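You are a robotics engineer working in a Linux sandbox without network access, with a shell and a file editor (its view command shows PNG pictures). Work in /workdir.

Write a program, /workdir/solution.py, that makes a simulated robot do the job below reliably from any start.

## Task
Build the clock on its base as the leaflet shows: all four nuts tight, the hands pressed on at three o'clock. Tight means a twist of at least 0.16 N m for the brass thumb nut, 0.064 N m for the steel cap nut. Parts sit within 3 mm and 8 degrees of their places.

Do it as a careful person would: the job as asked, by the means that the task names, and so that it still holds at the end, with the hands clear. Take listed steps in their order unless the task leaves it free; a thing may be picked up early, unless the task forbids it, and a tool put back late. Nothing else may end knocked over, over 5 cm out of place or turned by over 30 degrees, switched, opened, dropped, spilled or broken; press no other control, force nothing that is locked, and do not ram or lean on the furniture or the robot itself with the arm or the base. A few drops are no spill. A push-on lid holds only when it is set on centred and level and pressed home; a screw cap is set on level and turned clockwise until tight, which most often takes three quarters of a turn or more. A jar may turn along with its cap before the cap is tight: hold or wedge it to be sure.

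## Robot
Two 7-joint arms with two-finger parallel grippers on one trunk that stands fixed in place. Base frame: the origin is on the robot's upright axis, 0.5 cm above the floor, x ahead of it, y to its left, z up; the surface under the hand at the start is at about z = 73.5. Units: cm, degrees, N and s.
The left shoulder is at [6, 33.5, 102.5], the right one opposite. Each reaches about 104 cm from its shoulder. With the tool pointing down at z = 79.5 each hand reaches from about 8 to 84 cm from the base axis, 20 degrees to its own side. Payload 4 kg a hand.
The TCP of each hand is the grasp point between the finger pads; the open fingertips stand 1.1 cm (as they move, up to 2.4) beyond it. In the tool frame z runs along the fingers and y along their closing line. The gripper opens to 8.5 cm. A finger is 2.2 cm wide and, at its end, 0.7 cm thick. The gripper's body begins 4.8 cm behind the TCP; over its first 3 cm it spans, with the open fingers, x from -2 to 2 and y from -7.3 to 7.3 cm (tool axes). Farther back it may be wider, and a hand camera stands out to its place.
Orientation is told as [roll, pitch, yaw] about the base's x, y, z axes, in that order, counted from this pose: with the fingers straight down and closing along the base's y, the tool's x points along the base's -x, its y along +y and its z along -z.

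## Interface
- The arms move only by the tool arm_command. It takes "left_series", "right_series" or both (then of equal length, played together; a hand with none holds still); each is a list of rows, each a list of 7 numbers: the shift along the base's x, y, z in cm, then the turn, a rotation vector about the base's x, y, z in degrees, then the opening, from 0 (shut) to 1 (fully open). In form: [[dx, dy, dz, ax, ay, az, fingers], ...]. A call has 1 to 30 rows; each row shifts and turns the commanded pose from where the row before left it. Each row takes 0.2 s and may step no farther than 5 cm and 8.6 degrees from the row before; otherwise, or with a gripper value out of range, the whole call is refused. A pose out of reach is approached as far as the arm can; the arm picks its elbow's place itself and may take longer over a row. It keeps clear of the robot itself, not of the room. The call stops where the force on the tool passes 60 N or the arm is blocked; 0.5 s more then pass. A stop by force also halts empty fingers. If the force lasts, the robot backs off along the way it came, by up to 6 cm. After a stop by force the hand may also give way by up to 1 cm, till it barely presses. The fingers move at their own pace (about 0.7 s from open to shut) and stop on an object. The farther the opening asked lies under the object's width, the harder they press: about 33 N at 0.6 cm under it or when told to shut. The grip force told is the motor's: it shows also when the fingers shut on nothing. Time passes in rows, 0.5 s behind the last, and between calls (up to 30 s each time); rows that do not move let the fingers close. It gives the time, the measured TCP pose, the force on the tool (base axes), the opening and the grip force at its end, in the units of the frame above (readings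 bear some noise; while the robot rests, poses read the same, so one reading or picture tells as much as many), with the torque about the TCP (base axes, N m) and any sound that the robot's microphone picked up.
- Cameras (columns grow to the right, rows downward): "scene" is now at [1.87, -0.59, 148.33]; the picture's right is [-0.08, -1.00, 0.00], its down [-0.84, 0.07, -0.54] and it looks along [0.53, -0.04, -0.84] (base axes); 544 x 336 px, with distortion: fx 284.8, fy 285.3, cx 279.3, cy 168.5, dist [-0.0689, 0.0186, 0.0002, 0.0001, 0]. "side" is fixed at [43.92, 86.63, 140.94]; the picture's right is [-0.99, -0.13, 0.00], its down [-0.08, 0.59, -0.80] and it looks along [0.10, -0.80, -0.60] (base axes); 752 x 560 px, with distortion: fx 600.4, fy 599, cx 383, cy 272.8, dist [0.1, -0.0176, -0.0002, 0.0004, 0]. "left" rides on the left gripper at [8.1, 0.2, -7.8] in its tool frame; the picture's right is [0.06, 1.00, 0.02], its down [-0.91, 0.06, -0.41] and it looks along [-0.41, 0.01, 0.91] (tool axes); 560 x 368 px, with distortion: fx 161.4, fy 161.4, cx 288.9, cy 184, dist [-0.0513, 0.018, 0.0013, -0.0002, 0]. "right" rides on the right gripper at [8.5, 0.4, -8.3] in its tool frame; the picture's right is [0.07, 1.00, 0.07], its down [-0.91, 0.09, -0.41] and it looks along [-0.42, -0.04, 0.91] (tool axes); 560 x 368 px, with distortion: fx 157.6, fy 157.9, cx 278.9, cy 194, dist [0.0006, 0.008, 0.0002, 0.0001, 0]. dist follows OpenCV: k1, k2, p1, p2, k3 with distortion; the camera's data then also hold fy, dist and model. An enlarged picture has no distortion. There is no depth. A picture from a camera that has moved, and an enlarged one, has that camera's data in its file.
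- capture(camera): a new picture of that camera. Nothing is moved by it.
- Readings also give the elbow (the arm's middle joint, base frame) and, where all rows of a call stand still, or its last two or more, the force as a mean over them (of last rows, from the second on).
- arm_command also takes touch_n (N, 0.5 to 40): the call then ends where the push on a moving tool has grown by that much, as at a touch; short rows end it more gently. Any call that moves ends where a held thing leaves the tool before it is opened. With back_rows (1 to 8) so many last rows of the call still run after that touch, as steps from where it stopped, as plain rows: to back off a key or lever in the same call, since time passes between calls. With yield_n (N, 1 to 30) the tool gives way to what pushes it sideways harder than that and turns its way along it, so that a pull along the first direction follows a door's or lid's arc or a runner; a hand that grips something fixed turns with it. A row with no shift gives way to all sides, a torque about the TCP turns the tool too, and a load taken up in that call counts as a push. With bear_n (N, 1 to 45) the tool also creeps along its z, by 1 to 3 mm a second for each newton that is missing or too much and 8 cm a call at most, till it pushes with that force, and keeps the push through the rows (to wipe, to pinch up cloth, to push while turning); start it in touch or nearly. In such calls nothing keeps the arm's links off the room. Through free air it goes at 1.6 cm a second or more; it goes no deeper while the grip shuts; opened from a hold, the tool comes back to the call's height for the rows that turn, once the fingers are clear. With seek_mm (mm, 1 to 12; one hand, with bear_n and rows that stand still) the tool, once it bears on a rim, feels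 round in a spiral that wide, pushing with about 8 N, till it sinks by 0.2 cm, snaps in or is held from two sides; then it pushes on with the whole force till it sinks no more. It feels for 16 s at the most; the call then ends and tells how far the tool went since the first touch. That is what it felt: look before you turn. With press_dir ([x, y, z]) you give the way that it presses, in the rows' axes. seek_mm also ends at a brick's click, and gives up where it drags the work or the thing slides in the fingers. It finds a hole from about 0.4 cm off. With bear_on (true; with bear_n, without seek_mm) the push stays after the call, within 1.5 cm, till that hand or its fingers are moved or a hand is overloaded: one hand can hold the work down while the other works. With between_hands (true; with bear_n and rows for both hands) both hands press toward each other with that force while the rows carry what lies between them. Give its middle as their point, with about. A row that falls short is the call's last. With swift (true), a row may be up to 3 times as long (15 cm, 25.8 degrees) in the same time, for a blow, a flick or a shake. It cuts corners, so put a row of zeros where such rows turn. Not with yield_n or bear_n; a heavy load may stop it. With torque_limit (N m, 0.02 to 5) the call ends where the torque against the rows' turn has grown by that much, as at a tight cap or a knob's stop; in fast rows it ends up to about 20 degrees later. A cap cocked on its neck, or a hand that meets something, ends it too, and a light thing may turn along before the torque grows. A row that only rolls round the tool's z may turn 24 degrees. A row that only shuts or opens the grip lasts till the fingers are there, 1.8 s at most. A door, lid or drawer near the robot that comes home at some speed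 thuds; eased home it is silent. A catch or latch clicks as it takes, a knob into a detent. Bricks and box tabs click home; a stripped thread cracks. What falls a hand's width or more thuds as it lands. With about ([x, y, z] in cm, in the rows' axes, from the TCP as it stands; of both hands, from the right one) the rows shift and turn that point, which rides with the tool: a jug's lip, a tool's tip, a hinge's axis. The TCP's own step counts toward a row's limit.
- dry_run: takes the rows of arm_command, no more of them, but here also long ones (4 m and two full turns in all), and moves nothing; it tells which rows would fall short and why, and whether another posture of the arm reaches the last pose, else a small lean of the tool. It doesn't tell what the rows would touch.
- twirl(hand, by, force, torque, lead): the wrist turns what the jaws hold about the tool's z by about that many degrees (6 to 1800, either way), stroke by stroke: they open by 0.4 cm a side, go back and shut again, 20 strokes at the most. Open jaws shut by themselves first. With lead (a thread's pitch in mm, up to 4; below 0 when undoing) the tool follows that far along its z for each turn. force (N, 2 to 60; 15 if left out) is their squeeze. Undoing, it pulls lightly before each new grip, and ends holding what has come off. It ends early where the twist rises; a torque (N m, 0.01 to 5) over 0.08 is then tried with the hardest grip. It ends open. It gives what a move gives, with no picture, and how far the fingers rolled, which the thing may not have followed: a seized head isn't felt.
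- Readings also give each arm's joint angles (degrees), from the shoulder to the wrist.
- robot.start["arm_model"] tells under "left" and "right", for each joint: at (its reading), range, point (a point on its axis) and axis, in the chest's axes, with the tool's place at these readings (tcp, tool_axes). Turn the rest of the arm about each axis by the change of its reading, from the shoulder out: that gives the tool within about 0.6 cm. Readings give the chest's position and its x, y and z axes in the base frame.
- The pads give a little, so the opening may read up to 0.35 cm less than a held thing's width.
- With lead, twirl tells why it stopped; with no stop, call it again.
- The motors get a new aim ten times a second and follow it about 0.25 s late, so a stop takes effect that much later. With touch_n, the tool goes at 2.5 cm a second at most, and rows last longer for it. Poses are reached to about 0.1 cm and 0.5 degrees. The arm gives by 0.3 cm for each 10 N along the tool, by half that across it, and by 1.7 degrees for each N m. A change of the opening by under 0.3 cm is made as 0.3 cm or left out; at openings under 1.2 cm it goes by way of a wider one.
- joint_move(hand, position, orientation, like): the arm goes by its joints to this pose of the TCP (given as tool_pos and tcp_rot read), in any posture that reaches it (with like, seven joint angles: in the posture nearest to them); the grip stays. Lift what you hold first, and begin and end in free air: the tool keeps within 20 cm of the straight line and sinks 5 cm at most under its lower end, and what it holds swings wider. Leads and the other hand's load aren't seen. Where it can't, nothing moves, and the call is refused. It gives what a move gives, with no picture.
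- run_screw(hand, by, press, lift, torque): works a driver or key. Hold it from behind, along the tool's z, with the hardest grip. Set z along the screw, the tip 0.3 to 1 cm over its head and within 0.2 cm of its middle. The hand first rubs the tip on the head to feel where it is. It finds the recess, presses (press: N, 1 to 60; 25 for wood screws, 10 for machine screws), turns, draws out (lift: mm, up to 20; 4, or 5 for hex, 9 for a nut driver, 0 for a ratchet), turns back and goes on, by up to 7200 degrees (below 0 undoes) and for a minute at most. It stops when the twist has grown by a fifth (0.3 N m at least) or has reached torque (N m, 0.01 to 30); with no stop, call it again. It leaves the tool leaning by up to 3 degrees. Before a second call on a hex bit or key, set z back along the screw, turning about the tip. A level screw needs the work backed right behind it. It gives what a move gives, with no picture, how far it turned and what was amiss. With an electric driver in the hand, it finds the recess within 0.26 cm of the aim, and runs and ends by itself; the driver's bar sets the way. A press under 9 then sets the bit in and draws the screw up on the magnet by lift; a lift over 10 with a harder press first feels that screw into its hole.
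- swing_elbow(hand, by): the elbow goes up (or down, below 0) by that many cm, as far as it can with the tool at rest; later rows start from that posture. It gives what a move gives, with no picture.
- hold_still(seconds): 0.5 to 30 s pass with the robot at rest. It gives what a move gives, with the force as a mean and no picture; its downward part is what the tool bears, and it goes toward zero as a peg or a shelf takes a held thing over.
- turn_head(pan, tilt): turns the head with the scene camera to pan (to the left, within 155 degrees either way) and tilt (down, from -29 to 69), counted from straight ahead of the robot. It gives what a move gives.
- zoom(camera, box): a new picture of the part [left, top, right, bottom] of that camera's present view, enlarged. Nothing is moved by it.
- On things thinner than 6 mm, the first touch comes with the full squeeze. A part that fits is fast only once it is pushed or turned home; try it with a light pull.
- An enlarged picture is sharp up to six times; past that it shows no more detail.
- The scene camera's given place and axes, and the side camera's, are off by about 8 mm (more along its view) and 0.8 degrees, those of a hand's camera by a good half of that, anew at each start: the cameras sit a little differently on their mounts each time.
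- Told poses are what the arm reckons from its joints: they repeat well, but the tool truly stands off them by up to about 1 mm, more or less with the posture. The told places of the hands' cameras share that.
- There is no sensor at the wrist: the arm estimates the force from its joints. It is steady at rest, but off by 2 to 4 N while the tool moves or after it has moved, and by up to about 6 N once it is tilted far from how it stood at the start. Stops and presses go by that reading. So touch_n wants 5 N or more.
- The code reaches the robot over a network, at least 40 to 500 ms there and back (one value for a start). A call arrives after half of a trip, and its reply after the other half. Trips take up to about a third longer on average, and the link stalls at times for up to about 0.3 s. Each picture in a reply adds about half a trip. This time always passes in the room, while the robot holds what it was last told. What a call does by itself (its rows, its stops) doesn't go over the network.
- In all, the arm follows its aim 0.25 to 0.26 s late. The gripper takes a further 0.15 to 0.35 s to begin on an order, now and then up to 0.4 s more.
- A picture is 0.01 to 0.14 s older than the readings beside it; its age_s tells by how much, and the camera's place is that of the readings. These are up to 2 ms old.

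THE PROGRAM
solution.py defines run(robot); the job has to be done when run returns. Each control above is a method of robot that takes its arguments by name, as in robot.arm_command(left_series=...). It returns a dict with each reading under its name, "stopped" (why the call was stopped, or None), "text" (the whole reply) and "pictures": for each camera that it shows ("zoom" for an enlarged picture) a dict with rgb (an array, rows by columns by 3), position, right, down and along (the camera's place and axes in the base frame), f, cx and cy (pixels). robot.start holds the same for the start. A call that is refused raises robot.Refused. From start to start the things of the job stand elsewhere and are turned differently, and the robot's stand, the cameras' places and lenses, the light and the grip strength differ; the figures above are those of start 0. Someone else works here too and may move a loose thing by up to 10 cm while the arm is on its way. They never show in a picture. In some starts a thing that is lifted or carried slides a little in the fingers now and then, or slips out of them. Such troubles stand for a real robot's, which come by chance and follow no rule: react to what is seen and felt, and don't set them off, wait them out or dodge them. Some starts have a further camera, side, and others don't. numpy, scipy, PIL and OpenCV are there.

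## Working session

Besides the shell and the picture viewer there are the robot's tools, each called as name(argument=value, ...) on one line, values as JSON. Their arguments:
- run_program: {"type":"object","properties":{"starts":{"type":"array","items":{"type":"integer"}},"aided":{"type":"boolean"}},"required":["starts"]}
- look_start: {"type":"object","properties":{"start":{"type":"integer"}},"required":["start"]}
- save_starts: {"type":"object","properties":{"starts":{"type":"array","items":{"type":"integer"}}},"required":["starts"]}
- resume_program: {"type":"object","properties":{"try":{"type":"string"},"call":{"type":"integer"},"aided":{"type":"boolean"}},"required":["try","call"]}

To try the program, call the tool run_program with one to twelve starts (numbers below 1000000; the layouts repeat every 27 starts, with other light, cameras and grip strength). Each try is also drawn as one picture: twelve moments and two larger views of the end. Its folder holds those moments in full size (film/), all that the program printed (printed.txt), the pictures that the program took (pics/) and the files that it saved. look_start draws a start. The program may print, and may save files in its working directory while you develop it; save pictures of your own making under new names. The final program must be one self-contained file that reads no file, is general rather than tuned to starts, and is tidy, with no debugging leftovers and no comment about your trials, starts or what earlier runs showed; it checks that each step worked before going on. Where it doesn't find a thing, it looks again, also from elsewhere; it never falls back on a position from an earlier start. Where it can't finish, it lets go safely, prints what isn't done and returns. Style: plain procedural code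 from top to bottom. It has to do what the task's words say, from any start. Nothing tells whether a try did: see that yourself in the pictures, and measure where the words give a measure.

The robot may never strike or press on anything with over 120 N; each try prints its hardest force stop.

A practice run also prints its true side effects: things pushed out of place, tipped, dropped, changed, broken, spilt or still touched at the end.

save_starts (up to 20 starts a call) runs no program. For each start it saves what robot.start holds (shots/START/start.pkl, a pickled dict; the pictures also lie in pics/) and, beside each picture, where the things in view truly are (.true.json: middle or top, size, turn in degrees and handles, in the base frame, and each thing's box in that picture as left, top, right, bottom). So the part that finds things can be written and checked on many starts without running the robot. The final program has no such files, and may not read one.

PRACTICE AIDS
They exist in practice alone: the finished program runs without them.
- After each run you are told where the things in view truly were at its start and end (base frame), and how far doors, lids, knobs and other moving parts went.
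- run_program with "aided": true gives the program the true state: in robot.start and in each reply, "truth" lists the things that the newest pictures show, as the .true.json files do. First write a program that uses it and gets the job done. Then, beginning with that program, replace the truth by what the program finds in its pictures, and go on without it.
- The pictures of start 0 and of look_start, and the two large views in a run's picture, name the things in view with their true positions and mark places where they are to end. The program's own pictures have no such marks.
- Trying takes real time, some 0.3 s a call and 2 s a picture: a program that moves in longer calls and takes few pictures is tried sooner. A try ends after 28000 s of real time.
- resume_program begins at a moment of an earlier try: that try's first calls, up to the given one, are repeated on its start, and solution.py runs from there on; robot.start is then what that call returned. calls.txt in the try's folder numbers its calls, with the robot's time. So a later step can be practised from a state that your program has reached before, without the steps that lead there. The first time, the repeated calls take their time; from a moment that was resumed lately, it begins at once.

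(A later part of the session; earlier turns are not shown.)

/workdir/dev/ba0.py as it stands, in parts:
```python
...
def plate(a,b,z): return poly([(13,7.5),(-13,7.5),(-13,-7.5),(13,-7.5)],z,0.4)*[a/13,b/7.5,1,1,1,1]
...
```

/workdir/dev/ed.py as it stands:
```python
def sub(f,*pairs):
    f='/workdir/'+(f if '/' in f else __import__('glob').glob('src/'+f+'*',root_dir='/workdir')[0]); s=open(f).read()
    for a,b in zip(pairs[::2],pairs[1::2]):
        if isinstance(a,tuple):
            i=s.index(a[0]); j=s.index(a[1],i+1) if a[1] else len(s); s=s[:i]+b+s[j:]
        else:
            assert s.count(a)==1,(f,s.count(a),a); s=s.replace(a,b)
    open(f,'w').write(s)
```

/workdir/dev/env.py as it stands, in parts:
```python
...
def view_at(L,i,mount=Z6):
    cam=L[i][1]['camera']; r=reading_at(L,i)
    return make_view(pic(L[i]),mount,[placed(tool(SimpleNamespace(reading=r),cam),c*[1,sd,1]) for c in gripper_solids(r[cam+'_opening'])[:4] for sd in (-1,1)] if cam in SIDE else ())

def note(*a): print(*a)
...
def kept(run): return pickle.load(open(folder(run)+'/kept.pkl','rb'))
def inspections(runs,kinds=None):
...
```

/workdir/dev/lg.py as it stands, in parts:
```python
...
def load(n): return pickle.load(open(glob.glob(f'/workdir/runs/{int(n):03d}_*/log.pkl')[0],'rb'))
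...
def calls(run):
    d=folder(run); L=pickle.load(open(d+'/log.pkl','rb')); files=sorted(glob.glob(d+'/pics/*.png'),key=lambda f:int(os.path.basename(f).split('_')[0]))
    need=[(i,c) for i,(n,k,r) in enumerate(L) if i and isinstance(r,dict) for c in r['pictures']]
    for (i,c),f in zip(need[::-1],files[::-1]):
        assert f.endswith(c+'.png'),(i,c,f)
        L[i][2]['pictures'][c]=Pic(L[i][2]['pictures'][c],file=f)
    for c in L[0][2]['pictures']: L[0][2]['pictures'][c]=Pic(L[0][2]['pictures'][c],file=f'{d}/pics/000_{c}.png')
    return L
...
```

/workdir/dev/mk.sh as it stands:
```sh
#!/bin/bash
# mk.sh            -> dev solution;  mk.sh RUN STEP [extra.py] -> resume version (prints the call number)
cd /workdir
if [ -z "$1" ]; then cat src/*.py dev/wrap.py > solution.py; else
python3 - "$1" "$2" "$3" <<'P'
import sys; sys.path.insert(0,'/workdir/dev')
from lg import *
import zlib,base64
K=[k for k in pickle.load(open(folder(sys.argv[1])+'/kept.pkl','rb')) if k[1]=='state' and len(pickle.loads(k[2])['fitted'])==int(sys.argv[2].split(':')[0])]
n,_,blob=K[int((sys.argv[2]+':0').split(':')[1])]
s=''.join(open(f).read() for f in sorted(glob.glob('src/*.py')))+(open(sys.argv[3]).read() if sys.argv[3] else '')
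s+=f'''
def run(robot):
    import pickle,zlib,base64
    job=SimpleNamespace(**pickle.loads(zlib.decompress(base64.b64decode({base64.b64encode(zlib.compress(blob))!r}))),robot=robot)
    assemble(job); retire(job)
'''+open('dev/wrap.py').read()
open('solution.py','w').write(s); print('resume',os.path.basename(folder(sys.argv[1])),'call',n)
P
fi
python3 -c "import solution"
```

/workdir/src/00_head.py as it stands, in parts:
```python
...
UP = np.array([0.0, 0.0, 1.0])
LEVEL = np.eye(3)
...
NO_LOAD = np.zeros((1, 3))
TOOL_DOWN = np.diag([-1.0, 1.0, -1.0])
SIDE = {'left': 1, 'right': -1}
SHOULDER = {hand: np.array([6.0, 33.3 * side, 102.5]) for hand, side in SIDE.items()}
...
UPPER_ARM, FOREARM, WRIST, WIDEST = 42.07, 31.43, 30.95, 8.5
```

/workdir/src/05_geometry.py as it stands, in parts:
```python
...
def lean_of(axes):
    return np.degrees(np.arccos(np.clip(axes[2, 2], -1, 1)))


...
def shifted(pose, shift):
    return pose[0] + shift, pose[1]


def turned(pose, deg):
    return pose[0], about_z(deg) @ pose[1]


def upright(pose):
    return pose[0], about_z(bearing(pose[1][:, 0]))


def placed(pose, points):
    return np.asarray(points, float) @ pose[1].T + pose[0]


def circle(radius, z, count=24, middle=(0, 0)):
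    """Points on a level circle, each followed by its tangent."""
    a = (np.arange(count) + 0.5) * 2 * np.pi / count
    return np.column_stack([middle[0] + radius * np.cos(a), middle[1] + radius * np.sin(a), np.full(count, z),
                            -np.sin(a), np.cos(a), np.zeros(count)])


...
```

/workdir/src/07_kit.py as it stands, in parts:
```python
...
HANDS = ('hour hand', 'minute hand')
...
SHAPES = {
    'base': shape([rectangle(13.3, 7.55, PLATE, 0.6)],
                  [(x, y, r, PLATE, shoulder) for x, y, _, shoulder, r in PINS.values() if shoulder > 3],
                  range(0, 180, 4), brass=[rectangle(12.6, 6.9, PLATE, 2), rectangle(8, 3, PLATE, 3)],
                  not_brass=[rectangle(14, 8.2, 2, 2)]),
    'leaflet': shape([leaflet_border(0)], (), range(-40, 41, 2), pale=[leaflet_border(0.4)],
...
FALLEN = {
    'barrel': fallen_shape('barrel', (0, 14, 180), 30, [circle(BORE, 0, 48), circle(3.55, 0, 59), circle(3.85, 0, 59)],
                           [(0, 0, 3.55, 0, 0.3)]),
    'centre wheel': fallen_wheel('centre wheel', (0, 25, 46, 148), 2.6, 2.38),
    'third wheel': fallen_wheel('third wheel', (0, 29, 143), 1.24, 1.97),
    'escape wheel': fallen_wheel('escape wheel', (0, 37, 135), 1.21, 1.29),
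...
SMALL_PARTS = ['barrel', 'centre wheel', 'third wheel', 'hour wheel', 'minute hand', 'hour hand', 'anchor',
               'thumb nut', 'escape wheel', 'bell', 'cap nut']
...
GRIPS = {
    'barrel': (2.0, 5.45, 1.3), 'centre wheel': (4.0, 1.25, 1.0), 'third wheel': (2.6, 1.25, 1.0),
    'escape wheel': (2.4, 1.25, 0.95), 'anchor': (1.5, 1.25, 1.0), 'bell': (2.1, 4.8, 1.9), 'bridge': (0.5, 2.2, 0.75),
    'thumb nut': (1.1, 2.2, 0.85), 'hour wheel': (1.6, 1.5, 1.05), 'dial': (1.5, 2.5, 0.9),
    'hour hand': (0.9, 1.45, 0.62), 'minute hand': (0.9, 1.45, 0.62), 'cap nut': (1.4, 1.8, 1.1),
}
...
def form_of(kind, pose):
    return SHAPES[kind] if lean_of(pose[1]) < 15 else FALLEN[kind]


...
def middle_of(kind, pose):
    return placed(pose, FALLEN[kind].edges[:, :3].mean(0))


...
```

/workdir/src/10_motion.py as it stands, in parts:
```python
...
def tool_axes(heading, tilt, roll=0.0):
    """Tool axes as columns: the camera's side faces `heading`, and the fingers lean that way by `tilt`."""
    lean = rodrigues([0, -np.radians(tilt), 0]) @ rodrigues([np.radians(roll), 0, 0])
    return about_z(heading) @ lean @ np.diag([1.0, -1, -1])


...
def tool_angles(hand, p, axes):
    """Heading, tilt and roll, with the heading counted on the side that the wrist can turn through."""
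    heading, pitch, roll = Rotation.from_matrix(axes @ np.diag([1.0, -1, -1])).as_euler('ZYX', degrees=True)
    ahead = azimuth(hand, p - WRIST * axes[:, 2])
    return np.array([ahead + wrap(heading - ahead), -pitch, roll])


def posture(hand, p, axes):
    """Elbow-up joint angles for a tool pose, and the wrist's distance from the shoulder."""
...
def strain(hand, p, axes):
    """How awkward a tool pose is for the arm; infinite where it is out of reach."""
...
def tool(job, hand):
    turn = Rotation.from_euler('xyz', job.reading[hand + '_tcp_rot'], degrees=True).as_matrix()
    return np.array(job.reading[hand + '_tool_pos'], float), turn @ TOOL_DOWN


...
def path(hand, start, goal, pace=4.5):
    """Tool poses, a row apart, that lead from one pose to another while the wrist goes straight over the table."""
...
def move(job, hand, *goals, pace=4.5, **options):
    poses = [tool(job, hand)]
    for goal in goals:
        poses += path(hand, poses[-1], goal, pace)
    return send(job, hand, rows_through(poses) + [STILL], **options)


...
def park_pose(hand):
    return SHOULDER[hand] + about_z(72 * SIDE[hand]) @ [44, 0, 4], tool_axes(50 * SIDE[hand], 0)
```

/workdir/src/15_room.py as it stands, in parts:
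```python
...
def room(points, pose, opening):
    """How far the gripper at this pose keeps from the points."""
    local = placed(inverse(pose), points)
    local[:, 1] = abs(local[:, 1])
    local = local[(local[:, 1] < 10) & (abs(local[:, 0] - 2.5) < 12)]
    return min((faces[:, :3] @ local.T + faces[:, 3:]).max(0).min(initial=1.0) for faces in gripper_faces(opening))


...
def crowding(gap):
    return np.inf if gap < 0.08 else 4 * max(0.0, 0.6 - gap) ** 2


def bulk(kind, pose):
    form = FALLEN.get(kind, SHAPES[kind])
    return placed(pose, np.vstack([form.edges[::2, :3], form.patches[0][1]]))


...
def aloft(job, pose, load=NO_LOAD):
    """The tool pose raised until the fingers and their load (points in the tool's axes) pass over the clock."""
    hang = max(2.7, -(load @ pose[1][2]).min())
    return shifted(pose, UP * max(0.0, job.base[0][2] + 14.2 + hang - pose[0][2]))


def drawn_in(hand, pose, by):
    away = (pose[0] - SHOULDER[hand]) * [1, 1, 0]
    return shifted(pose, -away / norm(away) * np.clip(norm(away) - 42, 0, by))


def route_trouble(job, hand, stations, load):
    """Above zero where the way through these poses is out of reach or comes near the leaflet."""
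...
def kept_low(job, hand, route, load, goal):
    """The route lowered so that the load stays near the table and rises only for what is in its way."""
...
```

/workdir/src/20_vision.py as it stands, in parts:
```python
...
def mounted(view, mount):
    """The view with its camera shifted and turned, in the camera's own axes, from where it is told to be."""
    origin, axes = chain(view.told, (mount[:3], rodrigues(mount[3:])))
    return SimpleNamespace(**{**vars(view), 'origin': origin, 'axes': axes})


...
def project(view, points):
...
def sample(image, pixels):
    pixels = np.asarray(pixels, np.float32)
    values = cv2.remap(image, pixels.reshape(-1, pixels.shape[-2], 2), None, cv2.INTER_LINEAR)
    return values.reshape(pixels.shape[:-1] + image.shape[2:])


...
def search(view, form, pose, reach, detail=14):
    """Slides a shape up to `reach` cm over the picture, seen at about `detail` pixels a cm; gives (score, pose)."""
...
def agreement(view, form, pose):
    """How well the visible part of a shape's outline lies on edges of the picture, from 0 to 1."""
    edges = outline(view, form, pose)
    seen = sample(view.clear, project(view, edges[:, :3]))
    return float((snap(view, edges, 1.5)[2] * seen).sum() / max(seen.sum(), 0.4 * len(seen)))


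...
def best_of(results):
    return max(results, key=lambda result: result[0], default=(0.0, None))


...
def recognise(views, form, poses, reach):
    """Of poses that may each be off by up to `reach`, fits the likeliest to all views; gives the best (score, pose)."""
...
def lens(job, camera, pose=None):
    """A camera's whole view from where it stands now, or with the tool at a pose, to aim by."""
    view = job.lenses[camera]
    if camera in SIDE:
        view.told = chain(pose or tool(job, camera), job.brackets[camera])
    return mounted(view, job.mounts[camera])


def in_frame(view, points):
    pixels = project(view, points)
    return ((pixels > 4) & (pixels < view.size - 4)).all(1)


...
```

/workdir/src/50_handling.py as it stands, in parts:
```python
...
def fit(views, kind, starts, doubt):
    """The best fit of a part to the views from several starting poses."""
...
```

```bash
cd /workdir && cat > dev/t_conf.py <<'E'
exec(open('/workdir/dev/env.py').read())
import collections
out=pickle.load(open('/workdir/dev/surveys.pkl','rb'))
for bal in (0,1):
  own=collections.defaultdict(list); conf=collections.defaultdict(list)
  for o in out:
    L=calls(o['run']); V=[view_at(L,i,o['mount']) for i in range(o['a']+4,o['b'])]
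    v=view_at(L,o['a']-1,o['mount']); c=np.median(sample(v.rgb.astype(np.float32),project(v,placed(o['base'],SHAPES['base'].patches[0][1]))),0)
    if bal:
        for v in V: v.rgb=(v.rgb*np.float32([1.28*c[1]/c[0],1,1]))
    S={}
    for kind,pose in o['truth']:
        if kind not in SMALL_PARTS: continue
        vs=[v for v in V if in_frame(v,pose[0]+circle(3.2,1.5)[:,:3]).all()] or [v for v in V if in_frame(v,bulk(kind,pose)).all()]
        if not vs: continue
        p=np.r_[pose[0][:2],o['base'][0][2]]
        for k in SMALL_PARTS:
            s=max(search(v,SHAPES[k],shifted(st,p),2.5)[0] for v in vs[:2] for st in (SHAPES[k].stances if len(SHAPES[k].stances)==1 else [(np.zeros(3),pose[1])]))
            S.setdefault((kind,k),[]).append(s)
    for (kind,k),s in S.items():
        if kind==k: own[k].append((round(min(s),2),o['start']))
        elif (k,k) in S: conf[kind,k].append((round(min(S[k,k])-max(s),2),round(min(S[kind,kind])-max(s),2),o['start']))
  print('balance',bal); print({k:sorted(v)[:2] for k,v in own.items()})
  print({k:sorted(v)[:2] for k,v in conf.items() if min(v)[0]<.08})
E
python3 dev/t_conf.py 2>&1 | tail -12 | sed "s/'//g"
```

```text
balance 0
{barrel: [(0.59, 165), (0.63, 140)], centre wheel: [(0.35, 165), (0.64, 172)], third wheel: [(0.44, 165), (0.52, 62)], escape wheel: [(0.63, 171), (0.64, 111)], anchor: [(0.65, 115), (0.66, 173)], bell: [(0.66, 137), (0.66, 171)], hour wheel: [(0.51, 165), (0.59, 81)], thumb nut: [(0.54, 55), (0.56, 93)], hour hand: [(0.75, 165), (0.76, 56)], minute hand: [(0.7, 165), (0.75, 119)], cap nut: [(0.42, 175), (0.6, 62)]}
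{(barrel, centre wheel): [(0.03, 0.26, 165), (0.32, 0.34, 172)], (centre wheel, cap nut): [(-0.11, 0.23, 175), (0.04, 0.21, 62)], (third wheel, centre wheel): [(-0.14, -0.05, 165), (0.28, 0.03, 62)], (third wheel, cap nut): [(-0.01, 0.22, 175), (0.17, 0.09, 62)], (escape wheel, cap nut): [(-0.09, 0.19, 175), (0.14, 0.25, 62)], (anchor, cap nut): [(0.05, 0.4, 175), (0.25, 0.4, 62)], (bell, cap nut): [(-0.08, 0.19, 175), (0.16, 0.29, 62)], (cap nut, thumb nut): [(-0.29, -0.13, 120), (-0.29, -0.12, 174)]}
balance 1
{barrel: [(0.62, 140), (0.63, 56)], centre wheel: [(0.64, 172), (0.69, 166)], third wheel: [(0.53, 62), (0.59, 27)], escape wheel: [(0.63, 171), (0.64, 111)], anchor: [(0.65, 115), (0.66, 173)], bell: [(0.66, 171), (0.68, 172)], hour wheel: [(0.59, 81), (0.62, 55)], thumb nut: [(0.55, 93), (0.56, 109)], hour hand: [(0.75, 165), (0.76, 56)], minute hand: [(0.71, 165), (0.75, 119)], cap nut: [(0.42, 175), (0.6, 62)]}
{(centre wheel, cap nut): [(-0.11, 0.23, 175), (0.04, 0.21, 62)], (third wheel, cap nut): [(-0.01, 0.27, 175), (0.17, 0.1, 62)], (escape wheel, cap nut): [(-0.09, 0.19, 175), (0.14, 0.25, 62)], (anchor, cap nut): [(0.05, 0.4, 175), (0.25, 0.4, 62)], (bell, cap nut): [(-0.08, 0.19, 175), (0.16, 0.29, 62)], (cap nut, thumb nut): [(-0.29, -0.11, 174), (-0.28, -0.13, 120)]}
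```

```bash
cd /workdir && cat > /tmp/e.py <<'E'
import sys; sys.path.insert(0,'/workdir/dev')
from ed import sub
sub('07', "POINTERS = ('anchor', *HANDS)\n", "POINTERS = ('anchor', *HANDS)\nLOOK_ALIKES = (HANDS, ('centre wheel', 'third wheel', 'escape wheel'))\n")
sub('10', ('def path(', '    length = 10'), '''def path(hand, start, goal, pace=4.5):
    """Tool poses, a row apart, from one pose to another; the wrist goes straight, but in an arc round the shoulder."""
    first, last = tool_angles(hand, *start), tool_angles(hand, *goal)
    wrists = np.array([(p - WRIST * axes[:, 2] - SHOULDER[hand])[:2] for p, axes in (start, goal)])

    def at(part):
        axes, shares = tool_axes(*(first + part * (last - first))), np.array([1 - part, part])
        wrist = shares @ wrists
        wrist *= max(1.0, min(46, shares @ norm(wrists, axis=1)) / norm(wrist))
        return np.append((SHOULDER[hand] + WRIST * axes[:, 2])[:2] + wrist, shares @ [start[0][2], goal[0][2]]), axes

''',
('def joint_move(', 'def park_pose'), '''def joint_move(job, hand, p, axes):
    """Goes by the joints to a pose, elbow up; tells whether there was a way."""
    turn = Rotation.from_matrix(axes @ TOOL_DOWN).as_euler('xyz', degrees=True)
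    with suppress(job.robot.Refused):
        job.reading = job.robot.joint_move(hand=hand, position=p.tolist(), orientation=turn.tolist(),
                                           like=posture(hand, p, axes)[0].tolist())
        return True
    return False


''')
sub('15', ('def travel(', None), '''def straighten(job, hand, load=NO_LOAD):
    """Takes the arm to its parking place in the usual posture, from which it strays as it works."""
    for goal in (aloft(job, tool(job, hand), load), *(turned(park_pose(hand), deg) for deg in (0, 60, -60))):
        move(job, hand, goal)
        if joint_move(job, hand, *park_pose(hand)):
            return


def route_to(job, hand, goal, load):
    start, end = aloft(job, tool(job, hand), load), aloft(job, goal, load)
    routes = [[start, end]] + [[start, *(shifted(drawn_in(hand, pose, by), UP * rise) for pose in (start, end)), end]
                               for rise in (0, 14) for by in (8, 16, 26, 40)]
    if route_trouble(job, hand, routes[0], load) > 0:
        routes.sort(key=lambda route: route_trouble(job, hand, route, load))
    return routes[0] if load is NO_LOAD else kept_low(job, hand, routes[0], load, goal)


def travel(job, hand, goal, load=NO_LOAD):
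    """Takes the tool up, and over to above the goal; the other hand makes way first. A load goes low and gently."""
    if job.at_work not in (None, hand):
        park(job)
    job.at_work, pace = hand, 4.5 if load is NO_LOAD else 2.1
    stopped = move(job, hand, *route_to(job, hand, goal, load), pace=pace)
    if stopped == 'out of reach' and strain(hand, *aloft(job, goal, load)) < np.inf:
        straighten(job, hand, load)
        move(job, hand, *route_to(job, hand, goal, load), pace=pace)


def park(job):
    hand = job.at_work
    if hand:
        travel(job, hand, park_pose(hand))
        if abs(job.reading[hand + '_joint angles'] - posture(hand, *park_pose(hand))[0]).max() > 30:
            straighten(job, hand)
        job.at_work = None


''')
sub('20',
'''def make_view(picture, mount, fingers=()):''', '''def make_view(picture, mount, fingers=(), red=1.0):''',
'''    view = mounted(SimpleNamespace(
        rgb=picture['rgb'], told''', '''    rgb = np.uint8(np.minimum(picture['rgb'] * [red, 1, 1], 255).round())
    view = mounted(SimpleNamespace(
        rgb=rgb, told''',
"    return make_view(picture, job.mounts[camera], fingers)", "    return make_view(picture, job.mounts[camera], fingers, job.reds[camera])",
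"def look(job, camera, box=None):", '''def screened(job, view, point):
    """Whether the leaflet stands between the camera and a point."""
    return cdist(np.linspace(view.origin, point, 12), job.leaflet).min(initial=9) < 2.5


def look(job, camera, box=None):''')
sub('30',
'def find_base(job, height):', '''def balance(job, camera, view, base):
    """Takes out the camera's colour cast by the brass of the base's plate."""
    red, green, _ = np.median(sample(view.rgb, project(view, placed(base, SHAPES['base'].patches[0][1]))), 0) + 1
    job.reds[camera] = float(np.clip(job.reds[camera] * 1.28 * green / red, 0.8, 1.25))


def find_base(job, height):''',
'''        if score > 0.5:
            return upright(pose)''', '''        if score > 0.5:
            balance(job, 'scene', view, pose)
            return upright(pose)''',
'''        stations.append((cost + 0.3 * abs(out) + 0.1 * abs(tilt - lean) + 9 * askance, pose))''',
'''        cost += 9 * askance + 20 * screened(job, view, point) if cost < np.inf else 0
        stations.append((cost + 0.3 * abs(out) + 0.1 * abs(tilt - lean), pose))''',
'''    counts = [len(found) for found in sightings]
''', '''    counts = [len(found) for found in sightings]
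    if max(counts) >= 5:
        balance(job, hand, view, bases[np.argmax(counts)])
''')
sub('40', '''    score, pose = recognise(views, form, poses, 3)
''', '''    score, pose = recognise(views, form, poses, 3)
    for pair in combinations(views, 2) if score < 0.33 else ():
        pair_score, seen = recognise(pair, form, poses, 3)
        score, pose = best_of([(score, pose), (pair_score - 0.12, seen)])
''')
sub('00', 'from itertools import product', 'from itertools import combinations, product')
sub('50', ('    return sorted(others, key', 'def fit('), '''
    def cost(other):
        view = lens(job, hand, other)
        return (max(0.5, strain(hand, *other)) + crowding(room(job.leaflet, other, WIDEST))
                + 3 * screened(job, view, points.mean(0)) - 3 * in_frame(view, points).mean())

    return sorted(others, key=cost)


''',
'def backed_off(', '''def outdone(views, kind, score, pose):
    """Whether another part, which looks much like this one, fits better in its place."""
    rivals = [other for group in LOOK_ALIKES if kind in group for other in group if other != kind]
    return any(score < fit(views, other, [backed_off(pose, GRIPS[other][0] - GRIPS[kind][0] + by)
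                                          for by in (-0.4, 0, 0.4)], LOOSE_DOUBT)[0] for other in rivals)


def backed_off(''',
'''    score, pose = fit([high, low], kind, starts, [0.2, 0.2, 0.3, 0.03, 0.03, 0.05])
''', '''    score, pose = fit([high, low], kind, starts, LOOSE_DOUBT)
    if outdone([high, low], kind, score, pose):
        note('OUTDONE')
        return False
''',
'def vantages(', 'LOOSE_DOUBT = [0.2, 0.2, 0.3, 0.03, 0.03, 0.05]\n\n\ndef vantages(',
"if pose and pose[0][2] - seat[0][2] < rise + 0.27 and abs", "if pose and -0.35 < pose[0][2] - seat[0][2] < rise + 0.27 and abs")
sub('90', "leaflet=np.zeros((0, 3)), fitted=[], loose=[], way=None, heard='')\n", "leaflet=np.zeros((0, 3)), fitted=[], loose=[], way=None, heard='')\n    job.reds = dict.fromkeys(job.mounts, 1.0)\n",
'''    for hand in SIDE:
        joint_move(job, hand, *park_pose(hand))
    job.base = find_base(job, 73.5)
''', '''    for hand in SIDE:
        straighten(job, hand)
    job.base = find_base(job, job.base[0][2])
''',
"    job.reds = dict", "    job.base = np.array([60, 0, 73.5]), LEVEL\n    job.reds = dict")
E
python3 /tmp/e.py && dev/mk.sh && cat > dev/t_riv.py <<'E'
exec(open('/workdir/dev/env.py').read())
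import collections
R=collections.defaultdict(list); G=[]
for run in sys.argv[1:]:
    for x in inspections([run],sum(LOOK_ALIKES,())):
        own=np.mean([agreement(v,form_of(x.kind,x.pose),x.pose) for v in x.views])
        for other in [o for g in LOOK_ALIKES if x.kind in g for o in g if o!=x.kind]:
            s=fit(x.views,other,[backed_off(x.pose,GRIPS[other][0]-GRIPS[x.kind][0]+b) for b in (-.4,0,.4)],LOOSE_DOUBT)[0]
            R[x.kind[:6],other[:6]].append((round(float(own-s),2),round(float(own),2),run))
for k,v in R.items(): print(k,sorted(v)[:3])
E
python3 dev/t_riv.py 020_165 020_115 020_140 020_166 020_168 020_171 020_172 020_173 020_174 020_175 019_27 019_88 019_137 019_143 018_93; grep -h "seated" runs/020*/notes.txt runs/019*/notes.txt | sed -E 's/.*seated ([a-z ]+) [0-9] [0-9.]+ \[ *[-0-9.]+ +[-0-9.]+ +([-0-9.]+) *\].*/\2 \1/' | sort -g | head -5
```

```text
('centre', 'third ') [(-0.13, 0.47, '020_165'), (0.15, 0.61, '019_137'), (0.17, 0.68, '020_171')]
('centre', 'escape') [(0.08, 0.47, '020_165'), (0.23, 0.61, '019_137'), (0.25, 0.67, '020_140')]
('third ', 'centre') [(0.07, 0.38, '020_171'), (0.1, 0.64, '020_168'), (0.11, 0.62, '020_173')]
('third ', 'escape') [(0.14, 0.38, '020_171'), (0.2, 0.64, '020_172'), (0.21, 0.62, '020_173')]
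('escape', 'centre') [(0.11, 0.39, '020_172'), (0.12, 0.4, '019_27'), (0.13, 0.34, '020_168')]
('escape', 'third ') [(0.11, 0.36, '020_166'), (0.11, 0.39, '020_172'), (0.11, 0.4, '019_27')]
('hour h', 'minute') [(0.14, 0.64, '018_93'), (0.15, 0.67, '020_166'), (0.16, 0.74, '019_27')]
('minute', 'hour h') [(0.09, 0.76, '019_88'), (0.09, 0.76, '020_172'), (0.09, 0.77, '018_93')]
-0.54 centre wheel
-0.23 dial
-0.21 dial
-0.18 dial
-0.17 dial
```

```bash
cd /workdir && sed -i 's/if pose and -0.35 < pose/if pose and -0.45 < pose/' src/50_handling.py && cat > /tmp/t.py <<'E'
exec(open('/workdir/dev/env.py').read())
np.set_printoptions(precision=2)
for run in '020_165 020_115 020_140 020_166 020_171 020_172 020_173 020_174'.split():
    L=calls(run); K=kept(run); job=SimpleNamespace(**pickle.loads([k for k in K if k[1]=='state'][0][2])); n0=[k for k in K if k[1]=='state'][0][0]
    s=run
    for h in SIDE:
        g=[]
        for i in range(3,n0):
            if L[i][0] in('zoom','capture') and L[i][1]['camera']==h and L[i-1][0]=='arm_command':
                job.reds={h:1.}; balance(job,h,view_at(L,i,job.mounts[h]),job.base); g.append(job.reds[h])
        c=[]
        for n,tag,k in K:
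            if tag=='inspect' and k[0] in('barrel','thumb nut','centre wheel','hour wheel') and L[n][1]['camera']==h:
                v=view_at(L,max(i for i in range(n) if L[i][0] in('zoom','capture')),k[2]); x=np.median(sample(v.rgb,project(v,placed(k[1],SHAPES[k[0]].patches[0][1]))),0); c.append(np.log(x[0]*g[-1]/x[1]))
        s+=f' {h[0]} {np.array(g)} -> {np.array(c)}'
    print(s)
L=calls('020_168'); k=[k for k in kept('020_168') if k[0]==270][0][2]; h=L[270][1]['camera']
V=[view_at(L,i,k[2][h]) for i in (266,268,270)]; kind='escape wheel'; form=FALLEN[kind]; middle=middle_of(kind,k[1])
poses=[shifted(st,np.append((middle-middle_of(kind,st))[:2],73.7)) for st in form.stances]
for p in combinations(V,2): s,q=recognise(p,form,poses,3); print(s,q[0],lean_of(q[1]))
E
python3 /tmp/t.py
```

```text
020_165 l [1.1  1.07 1.08 1.08 1.09 1.09] -> [0.25 0.25 0.24 0.25 0.23] r [1.05 1.02 1.05 1.03 1.06] -> [0.24 0.24]
020_115 l [1.1  1.1  1.11 1.11 1.11] -> [0.3  0.26 0.34 0.32 0.34 0.28] r [1.09 1.09 1.09 1.1  1.09] -> []
020_140 l [0.99 0.98 0.99 0.98 0.99] -> [0.31 0.21 0.26 0.25] r [1.   1.   1.   1.   1.01] -> [0.27 0.26]
020_166 l [0.92 0.95 0.95 0.95 0.93] -> [0.3  0.21 0.29 0.28 0.28 0.26] r [0.93 0.91 0.93 0.92 0.92] -> []
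020_171 l [0.89 0.87 0.89 0.87 0.88 0.89] -> [0.24 0.25 0.28 0.29 0.27 0.27 0.26] r [0.92 0.92 0.92 0.91 0.91] -> []
020_172 l [0.97 0.97 0.97 0.98 0.97] -> [0.28 0.2  0.25 0.27] r [1.01 1.02 1.03 1.02 1.02] -> [0.23 0.22]
020_173 l [1.01 1.01 1.02 1.01 1.02] -> [0.26 0.29 0.31] r [1.11 1.1  1.12 1.11 1.11] -> [0.31 0.33 0.29]
020_174 l [1.04 1.04 1.04 1.03 1.04] -> [0.27 0.33 0.28 0.26 0.26 0.34] r [1.08 1.08 1.08 1.07 1.09] -> []
0.6618056531324503 [78.01 53.95 73.32] 0.17703822322279894
0.29500462456763477 [77.96 54.37 74.16] 0.8822082712495518
0.28611427899953407 [77.57 53.91 74.22] 1.5161260716022749
```

```bash
cd /workdir && sed -i 's/\* 1.28 \* green/* 1.26 * green/' src/30_base.py && dev/mk.sh
```

```text
(no output)
```

run_program(starts=[165,168,172,189,190,197], aided=true)

```text
start 165: the program ran to its end; ended at 1891 s after 1171 calls; force stops 0; side effects: none; picture: runs/021_start165/film.png
truly, at the start (base frame, cm): clock base middle [73.8, -4.5, 80.6], turned -103.0 degrees; spring barrel middle [59.2, 15.2, 75.3], turned 145.0 degrees; centre wheel middle [73.4, 42.3, 76.3], turned 51.0 degrees; copper third wheel middle [73.6, 26.2, 76.6], turned 46.0 degrees; steel escape wheel middle [83.1, 33.9, 75.5], turned 44.0 degrees; black anchor middle [48.7, -34.0, 75.1], turned -52.0 degrees; brass bridge middle [55.4, -3.8, 75.8], turned 94.0 degrees; clock bell middle [55.1, 27.5, 75.4], turned 154.0 degrees; small hour wheel middle [46.0, -28.7, 75.1], turned 153.0 degrees; dial ring middle [67.4, -34.5, 75.1], turned -91.0 degrees; brass thumb nut middle [54.6, 41.5, 74.9], turned 23.0 degrees; brass thumb nut middle [54.3, -28.7, 74.9], turned -72.0 degrees; brass thumb nut middle [50.0, -15.5, 74.9], turned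 -67.0 degrees; short hour hand middle [51.6, -42.0, 74.8], turned -31.0 degrees; long minute hand middle [65.2, -55.4, 74.8], turned -95.0 degrees; steel cap nut middle [48.1, 1.3, 75.0], turned -166.0 degrees
truly, at the end (base frame, cm): clock base middle [73.7, -4.5, 80.6], turned -103.0 degrees; spring barrel middle [74.7, -0.1, 77.7], turned 62.0 degrees; centre wheel middle [73.7, -4.5, 78.7], turned 23.0 degrees; copper third wheel middle [73.0, -8.0, 80.0], turned 92.0 degrees; steel escape wheel middle [72.2, -11.2, 80.5], turned 30.0 degrees; black anchor middle [71.6, -13.7, 81.0], turned -99.0 degrees; brass bridge middle [73.8, -4.5, 82.2], turned -102.0 degrees; clock bell middle [81.0, 4.7, 79.9], turned -169.0 degrees; small hour wheel middle [73.8, -4.5, 83.2], turned 94.0 degrees; dial ring middle [73.7, -4.5, 82.9], turned -103.0 degrees; brass thumb nut middle [76.3, 7.0, 83.0], turned 11.0 degrees; brass thumb nut middle [80.9, 4.7, 81.5], turned -48.0 degrees; brass thumb nut middle [71.1, -16.0, 83.0], turned -85.0 degrees; short hour hand middle [73.2, -6.6, 84.5], turned -103.0 degrees; long minute hand middle [76.9, -5.2, 85.4], turned -102.0 degrees; steel cap nut middle [73.7, -4.5, 86.6], turned -159.0 degrees
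The clock is built.

start 168: the program ran to its end; ended at 1893 s after 1203 calls; force stops 0; side effects: none; picture: runs/021_start168/film.png
truly, at the start (base frame, cm): clock base middle [65.7, 13.3, 79.6], turned -68.0 degrees; spring barrel middle [50.4, 35.9, 74.3], turned -55.0 degrees; centre wheel middle [61.9, 41.8, 76.3], turned -180.0 degrees; copper third wheel middle [61.0, 34.7, 75.6], turned -150.0 degrees; steel escape wheel middle [68.6, 53.8, 74.5], turned -92.0 degrees; black anchor middle [56.3, 61.8, 74.1], turned -40.0 degrees; brass bridge middle [46.9, 9.6, 74.8], turned 96.0 degrees; clock bell middle [43.0, 51.3, 74.4], turned -114.0 degrees; small hour wheel middle [55.4, -18.1, 74.1], turned 61.0 degrees; dial ring middle [79.9, -13.1, 74.1], turned -86.0 degrees; brass thumb nut middle [63.0, -8.7, 73.9], turned 24.0 degrees; brass thumb nut middle [63.0, -17.6, 73.9], turned -65.0 degrees; brass thumb nut middle [37.5, 41.5, 73.9], turned 66.0 degrees; short hour hand middle [61.6, -31.9, 73.8], turned 31.0 degrees; long minute hand middle [78.9, -27.6, 73.8], turned -154.0 degrees; steel cap nut middle [49.2, -15.2, 74.0], turned -98.0 degrees
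truly, at the end (base frame, cm): clock base middle [65.7, 13.4, 79.6], turned -68.0 degrees; spring barrel middle [64.0, 17.5, 76.7], turned -73.0 degrees; centre wheel middle [65.6, 13.4, 77.7], turned 129.0 degrees; copper third wheel middle [67.0, 10.0, 79.0], turned 156.0 degrees; steel escape wheel middle [68.3, 7.0, 79.5], turned -140.0 degrees; black anchor middle [69.2, 4.7, 80.0], turned -68.0 degrees; brass bridge middle [65.6, 13.4, 81.2], turned 112.0 degrees; clock bell middle [66.4, 24.9, 78.9], turned -152.0 degrees; small hour wheel middle [65.6, 13.3, 82.2], turned 120.0 degrees; dial ring middle [65.7, 13.4, 81.9], turned -68.0 degrees; brass thumb nut middle [70.1, 2.4, 82.0], turned 40.0 degrees; brass thumb nut middle [66.3, 25.0, 80.5], turned -46.0 degrees; brass thumb nut middle [61.2, 24.3, 82.0], turned 41.0 degrees; short hour hand middle [66.5, 11.4, 83.5], turned -67.0 degrees; long minute hand middle [68.6, 14.6, 84.4], turned -68.0 degrees; steel cap nut middle [65.7, 13.4, 85.6], turned -76.0 degrees
The clock is built.

start 172: the program ran to its end; ended at 1866 s after 1081 calls; force stops 0; side effects: none; picture: runs/021_start172/film.png
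truly, at the start (base frame, cm): clock base middle [70.6, -6.0, 79.7], turned -84.0 degrees; spring barrel middle [69.3, 46.3, 74.4], turned -135.0 degrees; centre wheel middle [87.9, 24.9, 75.4], turned -53.0 degrees; copper third wheel middle [76.0, 17.7, 75.7], turned 113.0 degrees; steel escape wheel middle [66.5, 38.9, 74.6], turned 144.0 degrees; black anchor middle [53.5, -40.3, 74.1], turned -33.0 degrees; brass bridge middle [48.8, -5.6, 74.8], turned -84.0 degrees; clock bell middle [62.0, 21.5, 74.4], turned 50.0 degrees; small hour wheel middle [54.8, 34.1, 74.2], turned 130.0 degrees; dial ring middle [67.9, -35.2, 74.1], turned -69.0 degrees; brass thumb nut middle [46.7, -20.5, 73.9], turned -171.0 degrees; brass thumb nut middle [54.5, -29.7, 73.9], turned -84.0 degrees; brass thumb nut middle [44.3, -34.6, 73.9], turned -82.0 degrees; short hour hand middle [44.2, -51.6, 73.8], turned -170.0 degrees; long minute hand middle [65.6, -48.4, 73.8], turned 68.0 degrees; steel cap nut middle [52.4, 10.2, 74.1], turned -159.0 degrees
truly, at the end (base frame, cm): clock base middle [70.5, -6.0, 79.7], turned -83.0 degrees; spring barrel middle [70.0, -1.6, 76.7], turned -179.0 degrees; centre wheel middle [70.5, -6.0, 77.8], turned -95.0 degrees; copper third wheel middle [70.9, -9.6, 79.1], turned 131.0 degrees; steel escape wheel middle [71.3, -12.9, 79.6], turned 64.0 degrees; black anchor middle [71.6, -15.3, 80.0], turned -79.0 degrees; brass bridge middle [70.6, -6.0, 81.2], turned -84.0 degrees; clock bell middle [74.3, 5.0, 78.9], turned 37.0 degrees; small hour wheel middle [70.5, -5.9, 82.3], turned 85.0 degrees; dial ring middle [70.5, -6.0, 82.0], turned -83.0 degrees; brass thumb nut middle [71.9, -17.7, 82.0], turned 170.0 degrees; brass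 thumb nut middle [69.2, 5.7, 82.0], turned -22.0 degrees; brass thumb nut middle [74.3, 5.0, 80.5], turned -25.0 degrees; short hour hand middle [70.8, -8.1, 83.6], turned -84.0 degrees; long minute hand middle [73.7, -5.5, 84.5], turned -82.0 degrees; steel cap nut middle [70.5, -6.0, 85.7], turned -172.0 degrees
The clock is built.

start 189: the program ran to its end; ended at 2085 s after 1220 calls; force stops 0; side effects: none; picture: runs/021_start189/film.png
truly, at the start (base frame, cm): clock base middle [52.3, -4.9, 80.9], turned 92.0 degrees; spring barrel middle [47.5, 21.1, 75.6], turned -146.0 degrees; centre wheel middle [62.6, 44.2, 76.6], turned 162.0 degrees; copper third wheel middle [74.1, 34.2, 76.0], turned 156.0 degrees; steel escape wheel middle [40.1, 20.3, 75.8], turned 160.0 degrees; black anchor middle [35.0, 13.1, 75.4], turned 121.0 degrees; brass bridge middle [37.7, -13.6, 76.1], turned 102.0 degrees; clock bell middle [44.5, 42.0, 75.7], turned -99.0 degrees; small hour wheel middle [28.2, -22.8, 75.4], turned -80.0 degrees; dial ring middle [61.9, -35.7, 75.4], turned -105.0 degrees; brass thumb nut middle [44.5, -23.4, 75.2], turned -113.0 degrees; brass thumb nut middle [51.8, -28.8, 75.2], turned -22.0 degrees; brass thumb nut middle [43.0, -38.5, 75.2], turned -46.0 degrees; short hour hand middle [66.0, -51.1, 75.1], turned -35.0 degrees; long minute hand middle [33.9, -40.2, 75.1], turned 64.0 degrees; steel cap nut middle [42.8, 29.6, 75.3], turned 51.0 degrees
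truly, at the end (base frame, cm): clock base middle [52.2, -4.9, 80.9], turned 92.0 degrees; spring barrel middle [52.3, -9.3, 78.0], turned -164.0 degrees; centre wheel middle [52.2, -4.9, 79.0], turned 103.0 degrees; copper third wheel middle [52.0, -1.2, 80.3], turned 89.0 degrees; steel escape wheel middle [51.9, 2.0, 80.8], turned 148.0 degrees; black anchor middle [51.9, 4.5, 81.3], turned 95.0 degrees; brass bridge middle [52.2, -4.8, 82.5], turned 92.0 degrees; clock bell middle [47.5, -15.5, 80.2], turned -153.0 degrees; small hour wheel middle [52.2, -4.8, 83.5], turned -130.0 degrees; dial ring middle [52.2, -4.9, 83.2], turned 92.0 degrees; brass thumb nut middle [52.6, -16.7, 83.3], turned 171.0 degrees; brass thumb nut middle [51.8, 6.9, 83.3], turned 9.0 degrees; brass thumb nut middle [47.6, -15.5, 81.8], turned -50.0 degrees; short hour hand middle [52.1, -2.7, 84.8], turned 92.0 degrees; long minute hand middle [49.0, -5.1, 85.7], turned 94.0 degrees; steel cap nut middle [52.2, -4.9, 86.9], turned -2.0 degrees
The clock is built.

start 190: the program ran to its end; ended at 1876 s after 1197 calls; force stops 0; side effects: none; picture: runs/021_start190/film.png
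truly, at the start (base frame, cm): clock base middle [67.3, 13.9, 80.9], turned -73.0 degrees; spring barrel middle [46.7, 35.1, 75.6], turned -20.0 degrees; centre wheel middle [62.4, 53.8, 77.6], turned -122.0 degrees; copper third wheel middle [45.1, 13.5, 75.9], turned 112.0 degrees; steel escape wheel middle [54.5, 51.0, 75.8], turned 1.0 degrees; black anchor middle [84.6, 20.7, 75.3], turned 101.0 degrees; brass bridge middle [52.0, 9.2, 76.0], turned -73.0 degrees; clock bell middle [57.8, -21.6, 75.6], turned 19.0 degrees; small hour wheel middle [46.3, 2.0, 75.4], turned 26.0 degrees; dial ring middle [75.9, -18.3, 75.3], turned -68.0 degrees; brass thumb nut middle [75.6, 50.6, 75.1], turned -56.0 degrees; brass thumb nut middle [51.0, -20.5, 75.1], turned -109.0 degrees; brass thumb nut middle [62.2, -28.9, 75.1], turned -129.0 degrees; short hour hand middle [55.9, -28.3, 75.0], turned 113.0 degrees; long minute hand middle [89.6, -27.6, 75.0], turned -114.0 degrees; steel cap nut middle [45.6, 42.8, 75.3], turned -105.0 degrees
truly, at the end (base frame, cm): clock base middle [67.3, 13.9, 80.9], turned -73.0 degrees; spring barrel middle [66.0, 18.2, 77.9], turned -42.0 degrees; centre wheel middle [67.3, 13.9, 79.0], turned 172.0 degrees; copper third wheel middle [68.4, 10.4, 80.3], turned 91.0 degrees; steel escape wheel middle [69.4, 7.3, 80.8], turned -54.0 degrees; black anchor middle [70.1, 4.9, 81.2], turned -69.0 degrees; brass bridge middle [67.4, 13.9, 82.4], turned -73.0 degrees; clock bell middle [69.0, 25.5, 80.1], turned 66.0 degrees; small hour wheel middle [67.3, 13.9, 83.5], turned 28.0 degrees; dial ring middle [67.3, 13.9, 83.2], turned -73.0 degrees; brass thumb nut middle [63.9, 25.2, 83.2], turned -89.0 degrees; brass thumb nut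 middle [70.8, 2.6, 83.2], turned -93.0 degrees; brass thumb nut middle [69.0, 25.4, 81.7], turned -158.0 degrees; short hour hand middle [67.9, 11.9, 84.8], turned -73.0 degrees; long minute hand middle [70.4, 14.9, 85.7], turned -73.0 degrees; steel cap nut middle [67.3, 13.9, 86.9], turned -128.0 degrees
The clock is built.

start 197: the program ran to its end; ended at 1914 s after 1142 calls; force stops 0; side effects: none; picture: runs/021_start197/film.png
truly, at the start (base frame, cm): clock base middle [66.2, -2.3, 79.9], turned -68.0 degrees; spring barrel middle [47.3, -35.4, 74.6], turned 17.0 degrees; centre wheel middle [51.3, 36.5, 75.6], turned -140.0 degrees; copper third wheel middle [77.3, 40.0, 74.9], turned 69.0 degrees; steel escape wheel middle [67.5, 43.2, 74.8], turned 31.0 degrees; black anchor middle [56.8, -30.6, 74.3], turned 42.0 degrees; brass bridge middle [46.5, -0.8, 75.0], turned 98.0 degrees; clock bell middle [55.3, 20.3, 74.6], turned 167.0 degrees; small hour wheel middle [45.3, 26.1, 74.4], turned -178.0 degrees; dial ring middle [85.4, -25.9, 74.3], turned 11.0 degrees; brass thumb nut middle [52.0, -21.6, 74.1], turned -70.0 degrees; brass thumb nut middle [62.4, -22.9, 74.1], turned -78.0 degrees; brass thumb nut middle [60.6, 36.8, 74.1], turned 84.0 degrees; short hour hand middle [53.6, -47.1, 74.0], turned 98.0 degrees; long minute hand middle [70.0, -48.5, 74.0], turned 47.0 degrees; steel cap nut middle [78.3, 11.7, 74.3], turned 101.0 degrees
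truly, at the end (base frame, cm): clock base middle [66.2, -2.3, 79.9], turned -68.0 degrees; spring barrel middle [64.5, 1.8, 76.9], turned 78.0 degrees; centre wheel middle [66.2, -2.3, 78.0], turned -119.0 degrees; copper third wheel middle [67.5, -5.7, 79.3], turned -6.0 degrees; steel escape wheel middle [68.8, -8.7, 79.8], turned -13.0 degrees; black anchor middle [69.7, -11.0, 80.2], turned -64.0 degrees; brass bridge middle [66.2, -2.3, 81.4], turned 112.0 degrees; clock bell middle [66.9, 9.3, 79.1], turned 140.0 degrees; small hour wheel middle [66.2, -2.2, 82.5], turned 168.0 degrees; dial ring middle [66.2, -2.3, 82.2], turned -68.0 degrees; brass thumb nut middle [66.9, 9.3, 80.7], turned -47.0 degrees; brass thumb nut middle [70.6, -13.2, 82.2], turned -77.0 degrees; brass thumb nut middle [61.8, 8.6, 82.2], turned 43.0 degrees; short hour hand middle [67.0, -4.3, 83.8], turned -68.0 degrees; long minute hand middle [69.2, -1.0, 84.7], turned -66.0 degrees; steel cap nut middle [66.2, -2.3, 85.9], turned 93.0 degrees
The clock is built.
```

```bash
cd /workdir && ls runs/021_start197 && cat > dev/odd.py <<'E'
# odd.py RUN : compact list of unusual events per start
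import sys,glob,re
for f in sorted(glob.glob('/workdir/runs/%03d_*/notes.txt'%int(sys.argv[1]))):
    ev=[]; kind=''
    for l in open(f):
        m=re.match(r'#(\d+) t\d+ +(.*)',l)
        if not m:
            if 'Error' in l: ev.append(l.strip())
            continue
        n,s=m.groups(); w=s.split(); e=None
        if w[0]=='==':
            k=s[3:].split(' direct')[0].split(' RELAY')[0]
            if 'RELAY' in s: e='RELAY'
            elif k==kind: e='again'
            kind=k
        elif w[0]=='>>':
            if 'left the tool' in s: e='SLIP'
            elif 'out of reach' in s: e='reach'
            elif 'thud' in s or 'crack' in s: e='THUD'
            elif 'first touch' in s: e='seek'
            elif 'force' in s or 'blocked' in s: e='FORCE'
        elif w[0] in('LOST','ROCK','PUSH','OUTDONE','REFUSED'): e=w[0]
        elif w[0]=='gate' and w[1]!='0': e='gate'+w[1]
        elif w[0]=='TIGHT' and 'False' in s: e=s
        elif w[0]=='examine': e='x'+re.search(r' (-?\d\.\d+)',s).group(1).lstrip('0')
        elif w[0]=='seated' and re.search(r' 5 0\.',s): e='look2'
        elif w[0]=='settle' and int(w[1])>6 and float(w[2])>.1: e='settle'+w[2]
        if e: ev.append((kind,n,e))
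    out=''; last=None
    for x in ev:
        if isinstance(x,str): out+=' '+x; continue
        out+=(f' | {x[0]} #{x[1]}' if x[0]!=last else '')+' '+x[2]; last=x[0]
    print(f.split('start')[1].split('/')[0],out)
E
python3 dev/odd.py 20 | cut -c1-400; python3 dev/odd.py 21
```

```text
calls.txt
film
film.png
kept.pkl
log.pkl
notes.txt
pics
printed.txt
solution.py
115  | anchor anchor #258 RELAY x.62 again | thumb nut bell #681 gate1 | minute hand centre #890 RELAY x.8 again
140  | bell bell #293 reach look2 | cap nut centre #1109 seek gate1 PUSH
165  | centre wheel centre #193 reach x.44 | bridge centre #424 seek gate1 | thumb nut bell #708 LOST reach x.79 again
166  | escape wheel escape #226 LOST x.52 again | thumb nut nine #717 TIGHT False True TIGHT False True | cap nut centre #1264 seek gate1
168  | escape wheel escape #237 LOST x.22 x.16 x.16 x.19 x.1 x.1 x.13 x.12 x.17 x.12 x.1 x.12 x.06 x.05 x.06 x.06 x.07 x.05 x.14 x.07 x.24 x.18 x.17 x.12 x.11 x.11 x.12 x.17 x.14 x.06 x.1 x.13 x.07 x.06 x.06 x.08 x.14 x.1 x.05 x.14
171  | third wheel third #199 LOST x.64 again | anchor anchor #311 SLIP LOST x.65 again | bell bell #387 SLIP x.05 LOST reach x.62 again SLIP LOST x.63 again | thumb nut bell #922 TIGHT False True | hour wheel centre #977 SLIP LOST x.5 again | dial centre #1051 SLIP LOST x.87 again
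172  | escape wheel escape #208 LOST x.61 again | hour hand centre #889 look2 again | minute hand centre #975 reach REFUSED
173  | anchor anchor #260 RELAY x.72 again
174  | anchor anchor #254 LOST x.61 again | bell bell #330 SLIP x.02 LOST x.68 again | dial centre #807 reach SLIP LOST x.87 again | minute hand centre #936 RELAY x.81 again | cap nut centre #1042 seek gate1 PUSH
175  | bridge centre #353 LOST reach x.87 again reach | cap nut centre #1144 TIGHT False True
165  | third wheel third #250 gate1
168  | thumb nut three #596 TIGHT False True | cap nut centre #1193 PUSH
172  | thumb nut nine #468 SLIP LOST x.76 x.78 again | hour wheel centre #750 LOST x.46 x.09 x.11 x.11 x.11 again
189  | centre wheel centre #174 SLIP LOST x.65 again SLIP LOST x.65 again | bell bell #404 SLIP x.02 LOST x.56 again | thumb nut bell #788 SLIP LOST x.72 again | minute hand centre #1078 gate1
190  | third wheel third #203 LOST x.72 again | anchor anchor #305 RELAY x.62 again seek gate1 seek gate2 | thumb nut three #678 PUSH
197  | anchor anchor #300 SLIP LOST x.64 again | bell bell #385 SLIP x.05 LOST x.77 again
```

```bash
cd /workdir && cat > dev/tw.py <<'E'
import sys,re,glob
for run in sys.argv[1:]:
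  a,_,b=run.partition('_')
  for f in sorted(glob.glob('/workdir/runs/%03d_start%s/notes.txt'%(int(a),b or '*'))):
    s=''
    for l in open(f):
        w=l.split()
        if len(w)<3: continue
        if w[2]=='strokes': s=w[0]+' '+w[3][0]+' tilt '+w[4]+' len '+w[-1]+':'; T=[]
        if w[2]=='stroke': d=w[3]+'/'+w[4]; g=w[-1]; o=w[5]
        if w[2]=='twist': T.append(d+':'+w[3].replace('0.','.'))
        if w[2]=='TIGHT' and (w[3]=='False' or b==''): print(f.split('start')[1][:-10],s,'grip',g,' '.join(T[-34:] if b else T[-2:]),len(T),w[3],w[4])
E
python3 dev/tw.py 20_166 20_171 20_175 21_168
```

```text
166 #585 l tilt -0.0 len 252.0: grip 19.6 252/252:-.02 252/252:-.06 252/252:.09 252/252:.03 252/252:-.07 252/252:-.02 252/252:-.16 252/252:-.02 169/169:-.06 45/44:.13 27/27:.15 36/36:-.13 18/18:.13 9/9:.14 45/45:.17 27/27:-.01 36/36:-.1 18/18:-.01 9/9:.16 45/45:.08 27/27:-.01 36/36:-.01 18/17:.06 9/9:.16 45/45:.15 27/27:-.02 36/36:-.13 18/18:.08 9/9:.2 9/9:.15 30 False True
166 #717 l tilt -0.0 len 252.0: grip 19.8 252/252:-.05 45/45:.12 45/45:.31 45/44:.17 27/27:-.03 36/36:-.03 18/18:.12 9/9:.17 45/45:.33 45/44:.11 27/27:-.0 36/36:-.11 18/18:.12 9/8:.28 9/9:.12 45/44:.17 27/27:-.01 36/36:-.04 18/18:.13 9/9:.15 45/45:.33 45/45:.1 27/27:.08 36/36:-.01 18/18:.12 9/9:.17 26 False True
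171 #790 l tilt -0.0 len 252.0: grip 22.7 252/252:.03 252/252:-.09 252/252:-.08 252/252:-.07 252/252:.02 252/252:.06 252/252:-.02 252/251:-.03 169/170:.05 45/45:-.08 27/27:.09 36/36:-.01 18/18:.26 18/18:.18 9/9:.12 45/45:-.14 27/27:.16 36/36:.06 18/18:.22 18/18:.14 9/8:.13 45/45:-.07 27/27:.17 36/36:.02 18/18:.19 9/9:.11 45/45:-.06 27/27:.03 36/36:.01 18/18:.17 9/9:-.0 31 False True
175 #1004 l tilt -0.0 len 252.0: grip 26.6 252/252:-.03 252/252:.03 252/252:.05 252/252:-.09 252/252:-.0 252/252:-.03 169/169:.08 45/45:.02 27/27:.09 36/36:.11 36/36:.05 18/18:.17 18/18:.09 9/8:.03 45/45:-.06 27/27:.16 27/27:.06 36/36:.08 18/18:.09 9/9:.04 45/45:.01 27/27:.13 27/27:.09 36/36:.09 18/18:.11 18/18:.06 9/9:.03 45/45:.01 27/27:.19 27/27:.06 36/36:.08 18/18:.12 18/18:.1 9/9:.03 36 False True
168 #423 l tilt 12.0 len 144.0: grip 22.7 144/144:.04 144/144:-.04 144/144:-.01 144/144:-.02 144/144:.01 144/144:-.01 144/144:.06 144/144:.03 144/144:-.02 144/144:-.07 144/144:-.0 144/144:-.02 45/45:-.02 27/27:.13 36/36:.09 18/18:.14 9/9:.04 45/45:.05 27/27:-.09 36/36:.12 18/18:.0 9/9:.11 45/45:.07 27/27:.03 36/36:.23 36/35:.07 18/18:-.15 9/9:.12 45/45:.07 27/27:.03 36/36:.22 36/36:.15 18/18:-.09 9/9:-.02 37 False True
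```

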